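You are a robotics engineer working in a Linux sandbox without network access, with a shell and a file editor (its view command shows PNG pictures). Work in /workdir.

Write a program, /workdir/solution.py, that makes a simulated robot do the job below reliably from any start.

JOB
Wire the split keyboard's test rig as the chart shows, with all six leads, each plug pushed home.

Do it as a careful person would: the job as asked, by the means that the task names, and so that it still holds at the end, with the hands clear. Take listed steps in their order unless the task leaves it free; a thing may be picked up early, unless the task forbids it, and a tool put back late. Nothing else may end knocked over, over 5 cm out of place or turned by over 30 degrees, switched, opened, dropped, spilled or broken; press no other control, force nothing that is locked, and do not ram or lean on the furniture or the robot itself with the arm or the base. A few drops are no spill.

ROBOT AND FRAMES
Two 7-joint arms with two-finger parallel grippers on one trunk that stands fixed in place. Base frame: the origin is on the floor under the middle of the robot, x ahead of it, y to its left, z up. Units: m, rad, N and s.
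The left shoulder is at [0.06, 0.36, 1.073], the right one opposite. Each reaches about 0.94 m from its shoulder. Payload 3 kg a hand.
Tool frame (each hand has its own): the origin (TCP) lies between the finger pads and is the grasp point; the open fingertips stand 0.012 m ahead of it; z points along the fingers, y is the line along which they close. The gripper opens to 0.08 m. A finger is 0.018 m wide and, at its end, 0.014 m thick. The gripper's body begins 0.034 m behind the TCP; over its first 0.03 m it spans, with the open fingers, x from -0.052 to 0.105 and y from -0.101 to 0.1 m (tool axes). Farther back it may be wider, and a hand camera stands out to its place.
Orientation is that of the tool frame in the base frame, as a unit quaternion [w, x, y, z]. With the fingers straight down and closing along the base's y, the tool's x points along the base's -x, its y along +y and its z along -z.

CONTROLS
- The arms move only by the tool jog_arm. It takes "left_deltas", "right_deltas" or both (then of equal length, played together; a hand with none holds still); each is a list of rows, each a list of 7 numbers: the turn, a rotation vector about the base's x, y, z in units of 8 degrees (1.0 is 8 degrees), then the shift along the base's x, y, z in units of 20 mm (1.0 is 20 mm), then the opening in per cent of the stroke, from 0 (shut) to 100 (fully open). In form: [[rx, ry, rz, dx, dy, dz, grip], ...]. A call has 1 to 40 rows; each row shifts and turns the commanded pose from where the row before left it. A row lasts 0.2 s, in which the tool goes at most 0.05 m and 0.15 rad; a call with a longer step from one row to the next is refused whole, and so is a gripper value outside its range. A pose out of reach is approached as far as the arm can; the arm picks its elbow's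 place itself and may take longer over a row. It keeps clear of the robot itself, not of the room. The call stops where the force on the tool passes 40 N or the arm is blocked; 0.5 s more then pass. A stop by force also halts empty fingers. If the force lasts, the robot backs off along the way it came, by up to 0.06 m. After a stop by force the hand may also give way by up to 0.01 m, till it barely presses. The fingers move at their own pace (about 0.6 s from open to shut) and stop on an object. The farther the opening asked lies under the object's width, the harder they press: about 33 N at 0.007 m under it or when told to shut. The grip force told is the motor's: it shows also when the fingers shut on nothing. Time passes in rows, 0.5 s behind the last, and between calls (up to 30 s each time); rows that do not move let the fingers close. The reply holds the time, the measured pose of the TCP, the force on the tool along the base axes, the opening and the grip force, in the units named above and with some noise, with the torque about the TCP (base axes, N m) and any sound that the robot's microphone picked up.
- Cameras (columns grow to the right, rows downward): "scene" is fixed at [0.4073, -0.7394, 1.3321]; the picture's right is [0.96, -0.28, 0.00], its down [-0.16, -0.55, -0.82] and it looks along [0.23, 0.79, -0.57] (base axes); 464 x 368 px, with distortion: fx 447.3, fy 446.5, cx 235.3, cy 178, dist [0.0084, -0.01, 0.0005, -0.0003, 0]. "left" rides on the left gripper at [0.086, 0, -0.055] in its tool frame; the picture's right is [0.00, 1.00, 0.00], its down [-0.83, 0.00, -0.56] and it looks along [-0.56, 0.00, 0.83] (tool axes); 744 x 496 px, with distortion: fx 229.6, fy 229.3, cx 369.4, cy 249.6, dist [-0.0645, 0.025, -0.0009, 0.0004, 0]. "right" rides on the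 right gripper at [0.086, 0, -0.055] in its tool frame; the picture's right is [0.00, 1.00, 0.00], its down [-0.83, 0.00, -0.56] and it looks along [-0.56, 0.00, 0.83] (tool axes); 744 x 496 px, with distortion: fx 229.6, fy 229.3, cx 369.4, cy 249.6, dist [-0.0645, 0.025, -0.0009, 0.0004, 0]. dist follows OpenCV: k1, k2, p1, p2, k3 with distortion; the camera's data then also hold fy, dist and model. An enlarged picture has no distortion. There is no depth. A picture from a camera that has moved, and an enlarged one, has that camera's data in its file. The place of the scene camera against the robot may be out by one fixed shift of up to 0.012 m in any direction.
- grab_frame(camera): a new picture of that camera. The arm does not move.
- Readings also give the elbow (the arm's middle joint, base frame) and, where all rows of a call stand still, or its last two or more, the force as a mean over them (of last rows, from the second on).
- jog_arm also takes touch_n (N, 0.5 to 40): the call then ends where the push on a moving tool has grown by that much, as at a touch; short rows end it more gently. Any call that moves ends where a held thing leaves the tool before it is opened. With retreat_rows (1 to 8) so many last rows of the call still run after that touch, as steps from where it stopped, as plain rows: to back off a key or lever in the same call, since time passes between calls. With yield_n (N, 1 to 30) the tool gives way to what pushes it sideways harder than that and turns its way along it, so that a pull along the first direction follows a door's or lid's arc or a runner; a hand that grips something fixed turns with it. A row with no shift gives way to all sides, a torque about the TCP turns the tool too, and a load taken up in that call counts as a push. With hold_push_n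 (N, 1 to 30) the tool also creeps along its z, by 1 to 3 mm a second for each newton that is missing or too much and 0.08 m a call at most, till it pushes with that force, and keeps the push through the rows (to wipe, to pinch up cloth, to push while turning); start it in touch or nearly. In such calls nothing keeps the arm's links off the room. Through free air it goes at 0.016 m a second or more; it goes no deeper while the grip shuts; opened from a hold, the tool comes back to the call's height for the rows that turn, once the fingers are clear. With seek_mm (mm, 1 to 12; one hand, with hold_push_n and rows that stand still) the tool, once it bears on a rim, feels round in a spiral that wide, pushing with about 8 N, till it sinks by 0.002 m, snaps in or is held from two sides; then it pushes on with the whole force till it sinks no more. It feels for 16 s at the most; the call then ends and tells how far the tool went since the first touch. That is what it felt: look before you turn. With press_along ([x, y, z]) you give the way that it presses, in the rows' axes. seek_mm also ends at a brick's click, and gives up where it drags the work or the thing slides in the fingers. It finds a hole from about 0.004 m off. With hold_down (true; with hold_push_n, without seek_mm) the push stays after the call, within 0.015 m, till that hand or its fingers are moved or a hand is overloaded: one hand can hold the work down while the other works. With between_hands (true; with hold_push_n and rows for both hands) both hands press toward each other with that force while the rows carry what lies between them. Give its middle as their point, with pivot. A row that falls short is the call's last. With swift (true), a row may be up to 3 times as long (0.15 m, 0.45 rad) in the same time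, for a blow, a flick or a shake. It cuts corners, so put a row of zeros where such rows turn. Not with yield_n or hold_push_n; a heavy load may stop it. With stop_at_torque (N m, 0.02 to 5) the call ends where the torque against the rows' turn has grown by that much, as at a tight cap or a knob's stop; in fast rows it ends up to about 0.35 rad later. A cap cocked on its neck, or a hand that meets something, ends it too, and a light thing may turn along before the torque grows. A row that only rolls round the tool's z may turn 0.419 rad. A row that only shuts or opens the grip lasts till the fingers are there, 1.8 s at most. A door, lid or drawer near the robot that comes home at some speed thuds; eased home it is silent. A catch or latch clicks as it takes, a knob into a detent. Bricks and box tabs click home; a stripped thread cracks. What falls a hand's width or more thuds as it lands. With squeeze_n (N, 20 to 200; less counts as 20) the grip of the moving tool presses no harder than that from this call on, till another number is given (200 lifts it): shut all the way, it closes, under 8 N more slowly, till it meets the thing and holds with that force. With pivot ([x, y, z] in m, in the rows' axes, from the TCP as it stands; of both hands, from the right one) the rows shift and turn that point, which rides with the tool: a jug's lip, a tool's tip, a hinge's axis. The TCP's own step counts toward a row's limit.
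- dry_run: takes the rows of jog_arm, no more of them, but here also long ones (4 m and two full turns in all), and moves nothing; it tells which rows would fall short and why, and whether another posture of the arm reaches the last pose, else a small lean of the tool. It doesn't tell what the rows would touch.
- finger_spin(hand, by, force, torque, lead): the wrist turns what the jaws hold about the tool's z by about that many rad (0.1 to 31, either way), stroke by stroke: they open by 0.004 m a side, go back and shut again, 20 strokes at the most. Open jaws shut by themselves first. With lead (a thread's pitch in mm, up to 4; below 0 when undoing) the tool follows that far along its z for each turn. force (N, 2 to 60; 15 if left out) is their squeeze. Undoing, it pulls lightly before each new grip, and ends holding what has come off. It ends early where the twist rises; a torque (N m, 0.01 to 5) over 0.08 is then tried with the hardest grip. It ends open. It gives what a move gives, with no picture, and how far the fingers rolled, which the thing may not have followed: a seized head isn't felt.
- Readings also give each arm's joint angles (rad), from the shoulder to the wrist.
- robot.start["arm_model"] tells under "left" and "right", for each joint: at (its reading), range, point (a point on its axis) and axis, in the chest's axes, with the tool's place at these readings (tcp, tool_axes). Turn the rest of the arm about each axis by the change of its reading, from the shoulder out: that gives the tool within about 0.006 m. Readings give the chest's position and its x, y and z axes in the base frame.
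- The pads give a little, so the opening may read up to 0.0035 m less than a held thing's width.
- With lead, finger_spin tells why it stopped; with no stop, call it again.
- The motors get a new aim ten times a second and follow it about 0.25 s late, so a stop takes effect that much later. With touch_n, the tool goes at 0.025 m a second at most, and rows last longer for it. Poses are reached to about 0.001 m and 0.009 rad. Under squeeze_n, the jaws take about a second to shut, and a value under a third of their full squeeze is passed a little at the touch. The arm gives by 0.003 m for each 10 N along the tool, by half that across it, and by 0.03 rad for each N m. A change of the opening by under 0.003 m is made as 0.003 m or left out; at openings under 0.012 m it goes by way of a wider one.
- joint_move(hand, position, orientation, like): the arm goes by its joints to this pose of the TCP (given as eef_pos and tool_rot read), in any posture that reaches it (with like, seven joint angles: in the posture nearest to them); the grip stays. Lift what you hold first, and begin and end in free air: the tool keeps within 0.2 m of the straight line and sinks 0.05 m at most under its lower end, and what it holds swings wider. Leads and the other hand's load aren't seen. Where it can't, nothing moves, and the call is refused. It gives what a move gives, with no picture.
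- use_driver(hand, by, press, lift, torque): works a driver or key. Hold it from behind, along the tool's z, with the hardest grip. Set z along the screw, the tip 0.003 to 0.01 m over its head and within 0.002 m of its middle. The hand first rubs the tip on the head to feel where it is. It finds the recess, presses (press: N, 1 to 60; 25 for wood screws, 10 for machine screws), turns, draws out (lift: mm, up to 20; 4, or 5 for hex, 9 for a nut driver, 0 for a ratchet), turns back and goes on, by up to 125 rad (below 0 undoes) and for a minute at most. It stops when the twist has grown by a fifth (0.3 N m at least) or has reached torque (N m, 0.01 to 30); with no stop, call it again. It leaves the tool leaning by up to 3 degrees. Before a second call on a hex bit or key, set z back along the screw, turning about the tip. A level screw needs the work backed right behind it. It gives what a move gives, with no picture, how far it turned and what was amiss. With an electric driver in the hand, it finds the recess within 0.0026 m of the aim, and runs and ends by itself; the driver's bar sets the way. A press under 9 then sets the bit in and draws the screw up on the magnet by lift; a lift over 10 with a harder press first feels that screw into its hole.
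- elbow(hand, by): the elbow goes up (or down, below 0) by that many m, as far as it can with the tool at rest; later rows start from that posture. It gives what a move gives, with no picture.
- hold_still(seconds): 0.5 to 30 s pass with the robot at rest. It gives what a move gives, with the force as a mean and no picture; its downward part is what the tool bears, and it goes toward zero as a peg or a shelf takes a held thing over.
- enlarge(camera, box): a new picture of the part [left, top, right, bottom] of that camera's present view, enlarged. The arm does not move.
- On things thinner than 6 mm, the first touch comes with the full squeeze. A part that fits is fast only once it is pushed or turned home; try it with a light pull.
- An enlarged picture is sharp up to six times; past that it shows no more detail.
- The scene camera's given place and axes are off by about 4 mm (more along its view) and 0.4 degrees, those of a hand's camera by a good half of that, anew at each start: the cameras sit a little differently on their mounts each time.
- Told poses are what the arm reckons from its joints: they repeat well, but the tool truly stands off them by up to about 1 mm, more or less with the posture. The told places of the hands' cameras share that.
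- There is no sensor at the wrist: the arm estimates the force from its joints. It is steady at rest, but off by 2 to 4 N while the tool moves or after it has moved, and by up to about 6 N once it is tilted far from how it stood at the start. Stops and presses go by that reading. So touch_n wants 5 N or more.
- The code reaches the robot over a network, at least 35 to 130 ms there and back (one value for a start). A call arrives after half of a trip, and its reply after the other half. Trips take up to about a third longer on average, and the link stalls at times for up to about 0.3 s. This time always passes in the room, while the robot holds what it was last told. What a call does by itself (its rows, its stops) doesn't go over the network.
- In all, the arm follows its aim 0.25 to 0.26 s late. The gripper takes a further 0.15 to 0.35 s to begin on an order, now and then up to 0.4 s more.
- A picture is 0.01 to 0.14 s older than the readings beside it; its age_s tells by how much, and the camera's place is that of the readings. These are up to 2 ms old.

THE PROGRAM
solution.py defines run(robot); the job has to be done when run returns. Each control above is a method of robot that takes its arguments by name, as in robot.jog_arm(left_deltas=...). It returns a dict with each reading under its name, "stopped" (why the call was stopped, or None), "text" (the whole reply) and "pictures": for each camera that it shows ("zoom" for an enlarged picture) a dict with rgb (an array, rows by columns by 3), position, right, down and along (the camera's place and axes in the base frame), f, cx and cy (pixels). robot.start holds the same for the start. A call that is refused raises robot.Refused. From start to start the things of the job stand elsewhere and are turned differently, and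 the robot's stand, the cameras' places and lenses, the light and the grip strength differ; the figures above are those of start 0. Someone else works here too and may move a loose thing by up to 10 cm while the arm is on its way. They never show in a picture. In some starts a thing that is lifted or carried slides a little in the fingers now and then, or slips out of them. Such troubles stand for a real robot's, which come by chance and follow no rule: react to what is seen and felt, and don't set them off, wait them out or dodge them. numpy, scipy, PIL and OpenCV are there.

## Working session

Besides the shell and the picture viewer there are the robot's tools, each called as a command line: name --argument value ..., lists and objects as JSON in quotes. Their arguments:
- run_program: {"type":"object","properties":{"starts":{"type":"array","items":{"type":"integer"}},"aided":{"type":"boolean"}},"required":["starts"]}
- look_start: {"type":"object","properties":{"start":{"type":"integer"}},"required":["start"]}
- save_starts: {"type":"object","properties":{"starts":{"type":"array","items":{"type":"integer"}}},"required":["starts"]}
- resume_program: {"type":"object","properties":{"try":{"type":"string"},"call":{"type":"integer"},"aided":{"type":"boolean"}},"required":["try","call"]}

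Start 0 reads:
time_s: 0.0
left_eef_pos: [0.5217, 0.1363, 0.9933]
left_tool_rot: [0.0, 0.0, 1.0, 0.0]
left_wrist_force: [0.0, 0.0, 0.0]
left_ft_torque: [0.0, 0.0, 0.0]
left_finger_gap: 0.08
left_grasp_force: 0.1
left_joint angles: [0.354, -0.005, 0.096, 2.29, 0.0, 0.857, 0.45]
left_elbow: [0.1332, 0.3251, 1.3889]
right_eef_pos: [0.4773, -0.2577, 1.0775]
right_tool_rot: [0.001, -0.002, 1.0, -0.001]
right_wrist_force: [0.0, 0.0, 0.0]
right_ft_torque: [0.0, 0.0, 0.0]
right_finger_gap: 0.08
right_grasp_force: 0.0
right_joint angles: [0.124, -0.363, 0.11, 2.436, 0.042, 1.066, 0.204]
right_elbow: [0.024, -0.3548, 1.398]
chest position: [-0.0001, -0.0, 1.0731]
chest axes: [[1.0, -0.0002, 0.0], [0.0002, 1.0, 0.0], [0.0, 0.0, 1.0]]
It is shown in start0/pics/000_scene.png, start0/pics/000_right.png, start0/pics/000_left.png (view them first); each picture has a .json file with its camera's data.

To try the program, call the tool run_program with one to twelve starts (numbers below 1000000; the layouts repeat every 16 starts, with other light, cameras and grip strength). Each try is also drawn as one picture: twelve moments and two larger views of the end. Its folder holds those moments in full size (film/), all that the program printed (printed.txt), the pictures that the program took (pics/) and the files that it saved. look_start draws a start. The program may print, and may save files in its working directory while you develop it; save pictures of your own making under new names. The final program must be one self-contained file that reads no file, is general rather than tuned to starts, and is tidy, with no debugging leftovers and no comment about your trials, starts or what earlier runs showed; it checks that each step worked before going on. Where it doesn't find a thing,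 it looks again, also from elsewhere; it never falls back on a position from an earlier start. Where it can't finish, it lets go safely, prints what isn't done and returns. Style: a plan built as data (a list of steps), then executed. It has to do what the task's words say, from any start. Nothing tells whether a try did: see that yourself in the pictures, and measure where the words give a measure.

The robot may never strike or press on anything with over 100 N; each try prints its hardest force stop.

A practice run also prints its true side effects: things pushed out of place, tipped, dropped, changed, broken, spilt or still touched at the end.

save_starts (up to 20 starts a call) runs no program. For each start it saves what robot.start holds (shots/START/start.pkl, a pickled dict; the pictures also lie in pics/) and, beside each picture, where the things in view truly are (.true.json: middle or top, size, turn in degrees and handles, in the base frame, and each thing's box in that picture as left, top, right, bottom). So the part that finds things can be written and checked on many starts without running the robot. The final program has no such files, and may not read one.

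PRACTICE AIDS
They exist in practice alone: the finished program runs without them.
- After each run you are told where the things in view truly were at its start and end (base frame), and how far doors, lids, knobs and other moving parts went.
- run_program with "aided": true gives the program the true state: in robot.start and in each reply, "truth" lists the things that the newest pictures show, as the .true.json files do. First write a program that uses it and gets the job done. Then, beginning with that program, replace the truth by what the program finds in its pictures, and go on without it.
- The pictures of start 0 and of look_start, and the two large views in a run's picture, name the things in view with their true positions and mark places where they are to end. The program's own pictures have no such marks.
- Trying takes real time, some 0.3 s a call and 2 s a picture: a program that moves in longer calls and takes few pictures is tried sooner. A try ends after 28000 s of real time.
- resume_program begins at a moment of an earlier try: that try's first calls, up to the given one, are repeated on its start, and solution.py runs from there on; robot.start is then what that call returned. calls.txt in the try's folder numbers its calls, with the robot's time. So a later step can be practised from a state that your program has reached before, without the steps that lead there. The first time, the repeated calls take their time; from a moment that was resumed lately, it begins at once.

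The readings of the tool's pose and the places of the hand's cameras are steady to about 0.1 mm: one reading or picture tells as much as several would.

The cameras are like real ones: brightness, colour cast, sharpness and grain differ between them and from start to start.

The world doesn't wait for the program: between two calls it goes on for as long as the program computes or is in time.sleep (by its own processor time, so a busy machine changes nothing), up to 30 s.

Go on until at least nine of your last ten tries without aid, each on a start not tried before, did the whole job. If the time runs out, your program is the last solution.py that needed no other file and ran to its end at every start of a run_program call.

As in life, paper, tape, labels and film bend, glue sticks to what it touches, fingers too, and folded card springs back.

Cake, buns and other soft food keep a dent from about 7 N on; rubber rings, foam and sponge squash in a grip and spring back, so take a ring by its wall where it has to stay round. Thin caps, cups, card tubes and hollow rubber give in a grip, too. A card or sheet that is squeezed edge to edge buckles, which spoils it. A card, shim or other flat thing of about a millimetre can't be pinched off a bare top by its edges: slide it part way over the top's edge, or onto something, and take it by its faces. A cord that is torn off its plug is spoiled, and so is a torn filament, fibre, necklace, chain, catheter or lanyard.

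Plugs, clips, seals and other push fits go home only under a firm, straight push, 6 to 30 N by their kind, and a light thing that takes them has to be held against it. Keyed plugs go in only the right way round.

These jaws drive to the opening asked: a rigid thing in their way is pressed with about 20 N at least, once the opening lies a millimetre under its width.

```bash
cd /workdir; ls -laR . | head -50; cat start0/pics/*.json; nproc; free -g; python3 -V; pip list 2>/dev/null
```

```text
.:
total 16
drwxr-xr-x  4 agent agent 4096 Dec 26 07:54 .
drwxr-xr-x 22 root  root  4096 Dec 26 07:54 ..
drwxr-xr-x  2 agent agent 4096 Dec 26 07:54 pics
drwxr-xr-x  3 agent agent 4096 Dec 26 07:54 start0

./pics:
total 8
drwxr-xr-x 2 agent agent 4096 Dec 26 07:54 .
drwxr-xr-x 4 agent agent 4096 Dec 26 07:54 ..

./start0:
total 12
drwxr-xr-x 3 agent agent 4096 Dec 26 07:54 .
drwxr-xr-x 4 agent agent 4096 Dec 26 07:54 ..
drwxr-xr-x 2 agent agent 4096 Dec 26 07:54 pics

./start0/pics:
total 1248
drwxr-xr-x 2 agent agent   4096 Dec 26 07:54 .
drwxr-xr-x 3 agent agent   4096 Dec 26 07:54 ..
-rw-r--r-- 1 agent agent    273 Jan  1  1970 000_left.json
-rw-r--r-- 1 agent agent 513489 Jan  1  1970 000_left.png
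-rw-r--r-- 1 agent agent    274 Jan  1  1970 000_right.json
-rw-r--r-- 1 agent agent 460884 Jan  1  1970 000_right.png
-rw-r--r-- 1 agent agent    276 Jan  1  1970 000_scene.json
-rw-r--r-- 1 agent agent 276903 Jan  1  1970 000_scene.png
{"position": [0.4358, 0.1358, 1.0473], "right": [0.0001, 1.0, 0.0002], "down": [0.8269, -0.0002, 0.5623], "along": [0.5623, 0.0001, -0.8269], "f": 229.6, "cx": 369.4, "cy": 249.6, "fy": 229.3, "dist": [-0.0645, 0.025, -0.0009, 0.0004, 0], "model": "radial", "age_s": 0.018}{"position": [0.392, -0.2583, 1.1321], "right": [-0.0039, 1.0, -0.0025], "down": [0.8266, 0.0046, 0.5629], "along": [0.5629, 0.0001, -0.8266], "f": 229.6, "cx": 369.4, "cy": 249.6, "fy": 229.3, "dist": [-0.0645, 0.025, -0.0009, 0.0004, 0], "model": "radial", "age_s": 0.026}{"position": [0.4073, -0.7394, 1.3321], "right": [0.9592, -0.2826, 0.0], "down": [-0.1609, -0.5461, -0.8221], "along": [0.2323, 0.7886, -0.5693], "f": 447.3, "cx": 235.3, "cy": 178.0, "fy": 446.5, "dist": [0.0084, -0.01, 0.0005, -0.0003, 0], "model": "radial", "age_s": 0.047}2
               total        used        free      shared  buff/cache   available
Mem:               3           0           3           0           0           3
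Swap:              0           0           0
Python 3.13.15
```

View /workdir/start0/pics/000_scene.png

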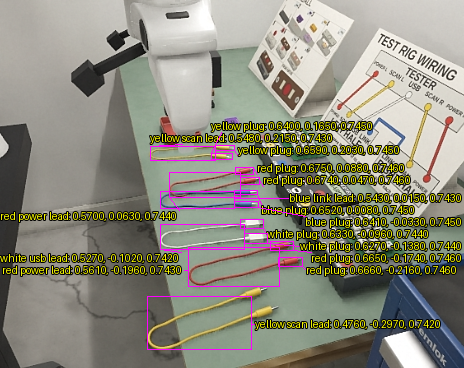

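View /workdir/start0/pics/000_right.png

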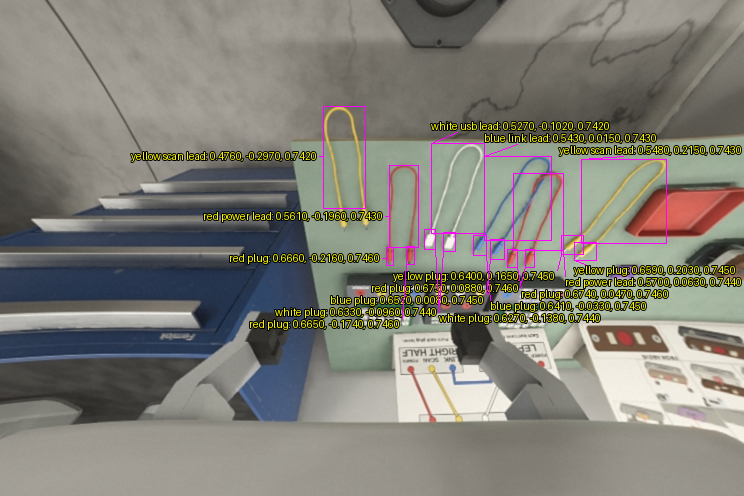

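View /workdir/start0/pics/000_left.png

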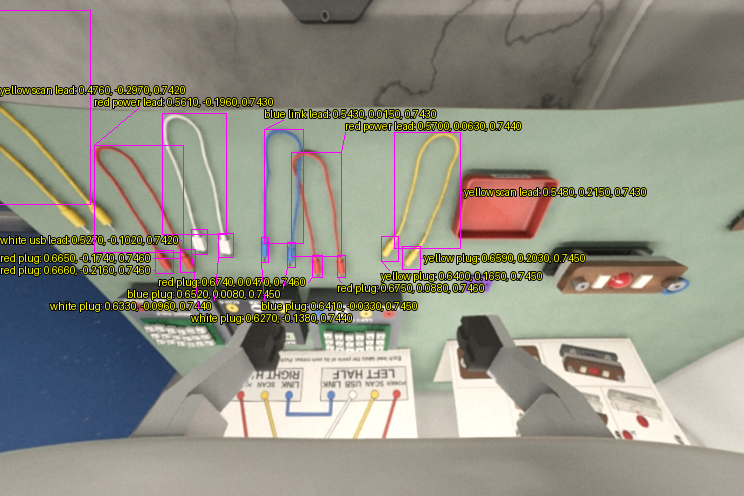

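save_starts --starts '[0,1,2,3,4,5,6,7,8,9,10,11,12,13,14,15]'

```text
shots/0: start.pkl, pics/000_scene.true.json, pics/000_right.true.json, pics/000_left.true.json
shots/1: start.pkl, pics/000_scene.true.json, pics/000_right.true.json, pics/000_left.true.json
shots/2: start.pkl, pics/000_scene.true.json, pics/000_right.true.json, pics/000_left.true.json
shots/3: start.pkl, pics/000_scene.true.json, pics/000_right.true.json, pics/000_left.true.json
shots/4: start.pkl, pics/000_scene.true.json, pics/000_right.true.json, pics/000_left.true.json
shots/5: start.pkl, pics/000_scene.true.json, pics/000_right.true.json, pics/000_left.true.json
shots/6: start.pkl, pics/000_scene.true.json, pics/000_right.true.json, pics/000_left.true.json
shots/7: start.pkl, pics/000_scene.true.json, pics/000_right.true.json, pics/000_left.true.json
shots/8: start.pkl, pics/000_scene.true.json, pics/000_right.true.json, pics/000_left.true.json
shots/9: start.pkl, pics/000_scene.true.json, pics/000_right.true.json, pics/000_left.true.json
shots/10: start.pkl, pics/000_scene.true.json, pics/000_right.true.json, pics/000_left.true.json
shots/11: start.pkl, pics/000_scene.true.json, pics/000_right.true.json, pics/000_left.true.json
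shots/12: start.pkl, pics/000_scene.true.json, pics/000_right.true.json, pics/000_left.true.json
shots/13: start.pkl, pics/000_scene.true.json, pics/000_right.true.json, pics/000_left.true.json
shots/14: start.pkl, pics/000_scene.true.json, pics/000_right.true.json, pics/000_left.true.json
shots/15: start.pkl, pics/000_scene.true.json, pics/000_right.true.json, pics/000_left.true.json
```

```bash
cd /workdir; ls -la shots/0 shots/0/pics; for c in scene right left; do python3 -c "
import json,sys
d=json.load(open('shots/0/pics/000_$c.true.json'))
print(type(d))
for t in (d if isinstance(d,list) else d.items()): print(t)
"; done; python3 -c "
import pickle
d=pickle.load(open('shots/0/start.pkl','rb'))
for k,v in d.items():
    if k=='pictures':
        for c,p in v.items(): print(c,{a:(b if a!='rgb' else b.shape) for a,b in p.items()})
    else: print(k,v)
"; python3 -c "import numpy, scipy, cv2, PIL; print(numpy.__version__, scipy.__version__, cv2.__version__, PIL.__version__)"; python3 -c "import matplotlib"; python3 -c "import mujoco"; python3 -c "import sklearn"; python3 -c "import torch"; which gcc g++ cc
```

```text
shots/0:
total 2680
drwxr-xr-x  3 agent agent    4096 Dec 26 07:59 .
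drwxr-xr-x 18 agent agent    4096 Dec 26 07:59 ..
drwxr-xr-x  2 agent agent    4096 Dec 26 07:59 pics
-rw-r--r--  1 agent agent 2731412 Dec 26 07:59 start.pkl

shots/0/pics:
total 1236
drwxr-xr-x 2 agent agent   4096 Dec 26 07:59 .
drwxr-xr-x 3 agent agent   4096 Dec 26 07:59 ..
-rw-r--r-- 1 agent agent    273 Jan  1  1970 000_left.json
-rw-r--r-- 1 agent agent 511198 Jan  1  1970 000_left.png
-rw-r--r-- 1 agent agent   3022 Jan  1  1970 000_left.true.json
-rw-r--r-- 1 agent agent    274 Jan  1  1970 000_right.json
-rw-r--r-- 1 agent agent 453136 Jan  1  1970 000_right.png
-rw-r--r-- 1 agent agent   3024 Jan  1  1970 000_right.true.json
-rw-r--r-- 1 agent agent    276 Jan  1  1970 000_scene.json
-rw-r--r-- 1 agent agent 265138 Jan  1  1970 000_scene.png
-rw-r--r-- 1 agent agent   3024 Jan  1  1970 000_scene.true.json
<class 'dict'>
('time_s', 0.0)
('things', [{'name': 'yellow scan lead', 'centre': [0.548, 0.215, 0.743], 'corners': [[0.638, 0.213, 0.745], [0.483, 0.244, 0.742], [0.478, 0.212, 0.742], [0.62, 0.175, 0.745]], 'top_z': 0.746, 'box': [150, 146, 215, 160]}, {'name': 'yellow plug', 'centre': [0.659, 0.203, 0.745], 'size': [0.011, 0.011, 0.05], 'yaw': -116.0, 'tilt': 90, 'foot_top_z': [0.74, 0.751], 'box': [215, 145, 234, 150]}, {'name': 'yellow plug', 'centre': [0.64, 0.165, 0.745], 'size': [0.011, 0.011, 0.05], 'yaw': -116.0, 'tilt': 90, 'foot_top_z': [0.74, 0.751], 'box': [211, 153, 232, 159]}, {'name': 'red power lead', 'centre': [0.57, 0.063, 0.744], 'corners': [[0.653, 0.047, 0.746], [0.654, 0.087, 0.746], [0.501, 0.073, 0.749], [0.501, 0.041, 0.745]], 'top_z': 0.749, 'box': [169, 172, 240, 197]}, {'name': 'red plug', 'centre': [0.675, 0.088, 0.746], 'size': [0.012, 0.012, 0.046], 'yaw': -87.0, 'tilt': 90, 'foot_top_z': [0.739, 0.753], 'box': [235, 167, 253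, 174]}, {'name': 'red plug', 'centre': [0.674, 0.047, 0.746], 'size': [0.012, 0.012, 0.046], 'yaw': -89.0, 'tilt': 90, 'foot_top_z': [0.739, 0.753], 'box': [240, 177, 259, 184]}, {'name': 'blue link lead', 'centre': [0.543, 0.015, 0.743], 'corners': [[0.63, 0.014, 0.745], [0.479, 0.047, 0.742], [0.473, 0.015, 0.742], [0.619, -0.027, 0.745]], 'top_z': 0.746, 'box': [160, 191, 234, 208]}, {'name': 'blue plug', 'centre': [0.652, 0.008, 0.745], 'size': [0.011, 0.011, 0.05], 'yaw': -105.0, 'tilt': 90, 'foot_top_z': [0.74, 0.751], 'box': [234, 190, 257, 194]}, {'name': 'blue plug', 'centre': [0.641, -0.033, 0.745], 'size': [0.011, 0.011, 0.05], 'yaw': -105.0, 'tilt': 90, 'foot_top_z': [0.74, 0.751], 'box': [234, 201, 258, 207]}, {'name': 'white usb lead', 'centre': [0.527, -0.102, 0.742], 'corners': [[0.613, -0.093, 0.744], [0.459, -0.077, 0.742], [0.455, -0.106, 0.742], [0.607, -0.135, 0.744]], 'top_z': 0.745, 'box': [160, 224, 244, 249]}, {'name': 'white plug', 'centre': [0.633, -0.096, 0.744], 'size': [0.016, 0.009, 0.045], 'yaw': -98.0, 'tilt': 90, 'foot_top_z': [0.74, 0.749], 'box': [240, 219, 263, 228]}, {'name': 'white plug', 'centre': [0.627, -0.138, 0.744], 'size': [0.016, 0.009, 0.045], 'yaw': -98.0, 'tilt': 90, 'foot_top_z': [0.74, 0.749], 'box': [244, 233, 267, 243]}, {'name': 'red power lead', 'centre': [0.561, -0.196, 0.743], 'corners': [[0.645, -0.216, 0.746], [0.645, -0.174, 0.746], [0.492, -0.184, 0.742], [0.493, -0.216, 0.742]], 'top_z': 0.746, 'box': [188, 247, 279, 286]}, {'name': 'red plug', 'centre': [0.665, -0.174, 0.746], 'size': [0.012, 0.012, 0.046], 'yaw': -89.0, 'tilt': 90, 'foot_top_z': [0.74, 0.752], 'box': [270, 241, 293, 250]}, {'name': 'red plug', 'centre': [0.666, -0.216, 0.746], 'size': [0.012, 0.012, 0.046], 'yaw': -89.0, 'tilt': 90, 'foot_top_z':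 [0.74, 0.752], 'box': [278, 257, 302, 266]}, {'name': 'yellow scan lead', 'centre': [0.476, -0.297, 0.742], 'corners': [[0.562, -0.31, 0.745], [0.558, -0.268, 0.745], [0.405, -0.29, 0.74], [0.408, -0.319, 0.74]], 'top_z': 0.746, 'box': [147, 296, 251, 349]}])
<class 'dict'>
('time_s', 0.0)
('things', [{'name': 'yellow scan lead', 'centre': [0.548, 0.215, 0.743], 'corners': [[0.638, 0.213, 0.745], [0.483, 0.244, 0.742], [0.478, 0.212, 0.742], [0.62, 0.175, 0.745]], 'top_z': 0.746, 'box': [581, 159, 666, 243]}, {'name': 'yellow plug', 'centre': [0.659, 0.203, 0.745], 'size': [0.011, 0.011, 0.05], 'yaw': -116.0, 'tilt': 90, 'foot_top_z': [0.74, 0.751], 'box': [574, 242, 596, 260]}, {'name': 'yellow plug', 'centre': [0.64, 0.165, 0.745], 'size': [0.011, 0.011, 0.05], 'yaw': -116.0, 'tilt': 90, 'foot_top_z': [0.74, 0.751], 'box': [561, 235, 583, 254]}, {'name': 'red power lead', 'centre': [0.57, 0.063, 0.744], 'corners': [[0.653, 0.047, 0.746], [0.654, 0.087, 0.746], [0.501, 0.073, 0.749], [0.501, 0.041, 0.745]], 'top_z': 0.749, 'box': [513, 173, 563, 250]}, {'name': 'red plug', 'centre': [0.675, 0.088, 0.746], 'size': [0.012, 0.012, 0.046], 'yaw': -87.0, 'tilt': 90, 'foot_top_z': [0.739, 0.753], 'box': [525, 249, 534, 267]}, {'name': 'red plug', 'centre': [0.674, 0.047, 0.746], 'size': [0.012, 0.012, 0.046], 'yaw': -89.0, 'tilt': 90, 'foot_top_z': [0.739, 0.753], 'box': [507, 249, 517, 267]}, {'name': 'blue link lead', 'centre': [0.543, 0.015, 0.743], 'corners': [[0.63, 0.014, 0.745], [0.479, 0.047, 0.742], [0.473, 0.015, 0.742], [0.619, -0.027, 0.745]], 'top_z': 0.746, 'box': [484, 156, 551, 240]}, {'name': 'blue plug', 'centre': [0.652, 0.008, 0.745], 'size': [0.011, 0.011, 0.05], 'yaw': -105.0, 'tilt': 90, 'foot_top_z': [0.74, 0.751], 'box': [490, 239, 504, 259]}, {'name':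 'blue plug', 'centre': [0.641, -0.033, 0.745], 'size': [0.011, 0.011, 0.05], 'yaw': -105.0, 'tilt': 90, 'foot_top_z': [0.74, 0.751], 'box': [473, 235, 486, 255]}, {'name': 'white usb lead', 'centre': [0.527, -0.102, 0.742], 'corners': [[0.613, -0.093, 0.744], [0.459, -0.077, 0.742], [0.455, -0.106, 0.742], [0.607, -0.135, 0.744]], 'top_z': 0.745, 'box': [431, 143, 484, 233]}, {'name': 'white plug', 'centre': [0.633, -0.096, 0.744], 'size': [0.016, 0.009, 0.045], 'yaw': -98.0, 'tilt': 90, 'foot_top_z': [0.74, 0.749], 'box': [443, 232, 455, 251]}, {'name': 'white plug', 'centre': [0.627, -0.138, 0.744], 'size': [0.016, 0.009, 0.045], 'yaw': -98.0, 'tilt': 90, 'foot_top_z': [0.74, 0.749], 'box': [424, 229, 435, 249]}, {'name': 'red power lead', 'centre': [0.561, -0.196, 0.743], 'corners': [[0.645, -0.216, 0.746], [0.645, -0.174, 0.746], [0.492, -0.184, 0.742], [0.493, -0.216, 0.742]], 'top_z': 0.746, 'box': [389, 165, 418, 247]}, {'name': 'red plug', 'centre': [0.665, -0.174, 0.746], 'size': [0.012, 0.012, 0.046], 'yaw': -89.0, 'tilt': 90, 'foot_top_z': [0.74, 0.752], 'box': [406, 246, 414, 264]}, {'name': 'red plug', 'centre': [0.666, -0.216, 0.746], 'size': [0.012, 0.012, 0.046], 'yaw': -89.0, 'tilt': 90, 'foot_top_z': [0.74, 0.752], 'box': [386, 247, 393, 265]}, {'name': 'yellow scan lead', 'centre': [0.476, -0.297, 0.742], 'corners': [[0.562, -0.31, 0.745], [0.558, -0.268, 0.745], [0.405, -0.29, 0.74], [0.408, -0.319, 0.74]], 'top_z': 0.746, 'box': [323, 106, 365, 208]}])
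<class 'dict'>
('time_s', 0.0)
('things', [{'name': 'yellow scan lead', 'centre': [0.548, 0.215, 0.743], 'corners': [[0.638, 0.213, 0.745], [0.483, 0.244, 0.742], [0.478, 0.212, 0.742], [0.62, 0.175, 0.745]], 'top_z': 0.746, 'box': [394, 132, 460, 248]}, {'name': 'yellow plug', 'centre': [0.659, 0.203, 0.745], 'size': [0.011, 0.011, 0.05], 'yaw': -116.0, 'tilt': 90, 'foot_top_z': [0.74, 0.751], 'box': [402, 246, 420, 269]}, {'name': 'yellow plug', 'centre': [0.64, 0.165, 0.745], 'size': [0.011, 0.011, 0.05], 'yaw': -116.0, 'tilt': 90, 'foot_top_z': [0.74, 0.751], 'box': [381, 236, 398, 261]}, {'name': 'red power lead', 'centre': [0.57, 0.063, 0.744], 'corners': [[0.653, 0.047, 0.746], [0.654, 0.087, 0.746], [0.501, 0.073, 0.749], [0.501, 0.041, 0.745]], 'top_z': 0.749, 'box': [291, 152, 341, 256]}, {'name': 'red plug', 'centre': [0.675, 0.088, 0.746], 'size': [0.012, 0.012, 0.046], 'yaw': -87.0, 'tilt': 90, 'foot_top_z': [0.739, 0.753], 'box': [337, 255, 345, 277]}, {'name': 'red plug', 'centre': [0.674, 0.047, 0.746], 'size': [0.012, 0.012, 0.046], 'yaw': -89.0, 'tilt': 90, 'foot_top_z': [0.739, 0.753], 'box': [312, 255, 322, 277]}, {'name': 'blue link lead', 'centre': [0.543, 0.015, 0.743], 'corners': [[0.63, 0.014, 0.745], [0.479, 0.047, 0.742], [0.473, 0.015, 0.742], [0.619, -0.027, 0.745]], 'top_z': 0.746, 'box': [264, 129, 303, 243]}, {'name': 'blue plug', 'centre': [0.652, 0.008, 0.745], 'size': [0.011, 0.011, 0.05], 'yaw': -105.0, 'tilt': 90, 'foot_top_z': [0.74, 0.751], 'box': [287, 242, 295, 267]}, {'name': 'blue plug', 'centre': [0.641, -0.033, 0.745], 'size': [0.011, 0.011, 0.05], 'yaw': -105.0, 'tilt': 90, 'foot_top_z': [0.74, 0.751], 'box': [261, 237, 268, 262]}, {'name': 'white usb lead', 'centre': [0.527, -0.102, 0.742], 'corners': [[0.613, -0.093, 0.744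], [0.459, -0.077, 0.742], [0.455, -0.106, 0.742], [0.607, -0.135, 0.744]], 'top_z': 0.745, 'box': [162, 113, 226, 234]}, {'name': 'white plug', 'centre': [0.633, -0.096, 0.744], 'size': [0.016, 0.009, 0.045], 'yaw': -98.0, 'tilt': 90, 'foot_top_z': [0.74, 0.749], 'box': [218, 233, 233, 257]}, {'name': 'white plug', 'centre': [0.627, -0.138, 0.744], 'size': [0.016, 0.009, 0.045], 'yaw': -98.0, 'tilt': 90, 'foot_top_z': [0.74, 0.749], 'box': [191, 229, 207, 254]}, {'name': 'red power lead', 'centre': [0.561, -0.196, 0.743], 'corners': [[0.645, -0.216, 0.746], [0.645, -0.174, 0.746], [0.492, -0.184, 0.742], [0.493, -0.216, 0.742]], 'top_z': 0.746, 'box': [94, 145, 183, 252]}, {'name': 'red plug', 'centre': [0.665, -0.174, 0.746], 'size': [0.012, 0.012, 0.046], 'yaw': -89.0, 'tilt': 90, 'foot_top_z': [0.74, 0.752], 'box': [180, 249, 195, 272]}, {'name': 'red plug', 'centre': [0.666, -0.216, 0.746], 'size': [0.012, 0.012, 0.046], 'yaw': -89.0, 'tilt': 90, 'foot_top_z': [0.74, 0.752], 'box': [155, 250, 173, 273]}, {'name': 'yellow scan lead', 'centre': [0.476, -0.297, 0.742], 'corners': [[0.562, -0.31, 0.745], [0.558, -0.268, 0.745], [0.405, -0.29, 0.74], [0.408, -0.319, 0.74]], 'top_z': 0.746, 'box': [-153, 10, 90, 204]}])
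stopped None
text time_s: 0.0
left_eef_pos: [0.5217, 0.1363, 0.9933]
left_tool_rot: [0.0, 0.0, 1.0, 0.0]
left_wrist_force: [0.0, 0.0, 0.0]
left_ft_torque: [0.0, 0.0, 0.0]
left_finger_gap: 0.08
left_grasp_force: 0.1
left_joint angles: [0.354, -0.005, 0.096, 2.29, 0.0, 0.857, 0.45]
left_elbow: [0.1332, 0.3251, 1.3889]
right_eef_pos: [0.4773, -0.2577, 1.0775]
right_tool_rot: [0.001, -0.002, 1.0, -0.001]
right_wrist_force: [0.0, 0.0, 0.0]
right_ft_torque: [0.0, 0.0, 0.0]
right_finger_gap: 0.08
right_grasp_force: 0.0
right_joint angles: [0.124, -0.363, 0.11, 2.436, 0.042, 1.066, 0.204]
right_elbow: [0.024, -0.3548, 1.398]
chest position: [-0.0001, -0.0, 1.0731]
chest axes: [[1.0, -0.0002, 0.0], [0.0002, 1.0, 0.0], [0.0, 0.0, 1.0]]
time_s 0.0
left_eef_pos [0.5217, 0.1363, 0.9933]
left_tool_rot [0.0, 0.0, 1.0, 0.0]
left_wrist_force [0.0, 0.0, 0.0]
left_ft_torque [0.0, 0.0, 0.0]
left_finger_gap 0.08
left_grasp_force 0.1
left_joint angles [0.354, -0.005, 0.096, 2.29, 0.0, 0.857, 0.45]
left_elbow [0.1332, 0.3251, 1.3889]
right_eef_pos [0.4773, -0.2577, 1.0775]
right_tool_rot [0.001, -0.002, 1.0, -0.001]
right_wrist_force [0.0, 0.0, 0.0]
right_ft_torque [0.0, 0.0, 0.0]
right_finger_gap 0.08
right_grasp_force 0.0
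right_joint angles [0.124, -0.363, 0.11, 2.436, 0.042, 1.066, 0.204]
right_elbow [0.024, -0.3548, 1.398]
chest position [-0.0001, -0.0, 1.0731]
chest axes [[1.0, -0.0002, 0.0], [0.0002, 1.0, 0.0], [0.0, 0.0, 1.0]]
scene {'position': array([ 0.4073, -0.7394,  1.3321]), 'right': array([ 0.9592, -0.2826,  0.    ]), 'down': array([-0.1609, -0.5461, -0.8221]), 'along': array([ 0.2323,  0.7886, -0.5693]), 'f': 447.3, 'cx': 235.3, 'cy': 178.0, 'fy': 446.5, 'dist': array([ 0.0084, -0.01  ,  0.0005, -0.0003,  0.    ]), 'model': 'radial', 'age_s': 0.047, 'rgb': (368, 464, 3)}
right {'position': array([ 0.392 , -0.2583,  1.1321]), 'right': array([-0.0039,  1.    , -0.0025]), 'down': array([0.8266, 0.0046, 0.5629]), 'along': array([ 5.629e-01,  1.000e-04, -8.266e-01]), 'f': 229.6, 'cx': 369.4, 'cy': 249.6, 'fy': 229.3, 'dist': array([-0.0645,  0.025 , -0.0009,  0.0004,  0.    ]), 'model': 'radial', 'age_s': 0.026, 'rgb': (496, 744, 3)}
left {'position': array([0.4358, 0.1358, 1.0473]), 'right': array([1.e-04, 1.e+00, 2.e-04]), 'down': array([ 8.269e-01, -2.000e-04,  5.623e-01]), 'along': array([ 5.623e-01,  1.000e-04, -8.269e-01]), 'f': 229.6, 'cx': 369.4, 'cy': 249.6, 'fy': 229.3, 'dist': array([-0.0645,  0.025 , -0.0009,  0.0004,  0.    ]), 'model': 'radial', 'age_s': 0.018, 'rgb': (496, 744, 3)}
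arm_model {'left': {'at': [0.35465, -0.00611, 0.09652, 2.29074, 0.00052, 0.85678, 0.45012], 'range': [[-2.86234, 2.86234], [-1.72788, 1.72788], [-2.86234, 2.86234], [0.10472, 3.03687], [-2.86234, 2.86234], [-0.57596, 3.12414], [-3.64774, 2.07694]], 'point': [[0.06, 0.36, 0.0], [0.06, 0.36, 0.0], [0.0582, 0.3607, 0.316], [0.1325, 0.3247, 0.3165], [0.4423, 0.1747, 0.1274], [0.4423, 0.1747, 0.1274], [0.5215, 0.1364, 0.0204]], 'axis': [[0.0, 0.0, -1.0], [0.3472, 0.9378, 0.0], [0.0057, -0.0021, -1.0], [0.436, 0.9, 0.0006], [-0.6804, 0.3292, 0.6548], [0.4356, 0.9001, 0.0002], [-0.0001, -0.0001, 1.0]], 'slides': [False, False, False, False, False, False, False], 'tcp': [0.5216, 0.1364, -0.0796], 'tool_axes': [[-1.0, 0.0007, -0.0001], [0.0007, 1.0, 0.0001], [0.0001, 0.0001, -1.0]]}, 'right': {'at': [0.12427, -0.36303, 0.10961, 2.43613, 0.04154, 1.06657, 0.20368], 'range': [[-2.86234, 2.86234], [-1.72788, 1.72788], [-2.86234, 2.86234], [0.10472, 3.03687], [-2.86234, 2.86234], [-0.57596, 3.12414], [-3.64774, 2.07694]], 'point': [[0.06, -0.36, 0.0], [0.06, -0.36, 0.0], [-0.0514, -0.3739, 0.2954], [0.0236, -0.3555, 0.3245], [0.391, -0.2752, 0.2114], [0.391, -0.2752, 0.2114], [0.4772, -0.2574, 0.1044]], 'axis': [[0.0, 0.0, 1.0], [-0.1239, 0.9923, 0.0], [-0.3524, -0.044, 0.9348], [-0.2246, 0.9737, -0.0388], [0.8574, 0.1786, -0.4827], [-0.2052, 0.9787, -0.0025], [0.001, -0.0023, -1.0]], 'slides': [False, False, False, False, False, False, False], 'tcp': [0.4773, -0.2576, 0.0044], 'tool_axes': [[-1.0, -0.0031, -0.001], [-0.0031, 1.0, -0.0023], [0.001, -0.0023, -1.0]]}}
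2.3.5 1.16.1 4.12.0 12.3.0Traceback (most recent call last):
  File "<string>", line 1, in <module>
    import matplotlib
ModuleNotFoundError: No module named 'matplotlib'
Traceback (most recent call last):
  File "<string>", line 1, in <module>
    import sklearn
ModuleNotFoundError: No module named 'sklearn'
Traceback (most recent call last):
  File "<string>", line 1, in <module>
    import torch
ModuleNotFoundError: No module named 'torch'
which: no gcc in (/usr/local/sbin:/usr/local/bin:/usr/sbin:/usr/bin:/sbin:/bin)
which: no g++ in (/usr/local/sbin:/usr/local/bin:/usr/sbin:/usr/bin:/sbin:/bin)
which: no cc in (/usr/local/sbin:/usr/local/bin:/usr/sbin:/usr/bin:/sbin:/bin)
```

```bash
cd /workdir; mkdir -p view; cat > mont.py <<'E'
import sys, cv2, numpy as np
def mont(files,out,cols,scale=1.0,labels=None):
    ims=[cv2.imread(f) if isinstance(f,str) else f for f in files]
    ims=[cv2.resize(i,None,fx=scale,fy=scale,interpolation=cv2.INTER_AREA if scale<1 else cv2.INTER_CUBIC) for i in ims]
    h=max(i.shape[0] for i in ims); w=max(i.shape[1] for i in ims)
    rows=(len(ims)+cols-1)//cols
    M=np.zeros((rows*h,cols*w,3),np.uint8)
    for k,i in enumerate(ims):
        r,c=divmod(k,cols); M[r*h:r*h+i.shape[0],c*w:c*w+i.shape[1]]=i
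        if labels: cv2.putText(M,str(labels[k]),(c*w+4,r*h+16),0,0.55,(255,0,255),2)
    cv2.imwrite(out,M)
if __name__=='__main__':
    mont(sys.argv[4:],sys.argv[1],int(sys.argv[2]),float(sys.argv[3]),[f.split('/')[-1][:-4] for f in sys.argv[4:]])
E
python3 -c "
from mont import mont
mont([f'shots/{i}/pics/000_scene.png' for i in range(16)],'view/scenes.png',4,1.0,list(range(16)))
mont([f'shots/{i}/pics/000_left.png' for i in range(6)],'view/lefts.png',2,1.0,list(range(16)))
mont(['shots/0/pics/000_scene.png'],'view/s0.png',1,3.0)
"
```

```text
(no output)
```

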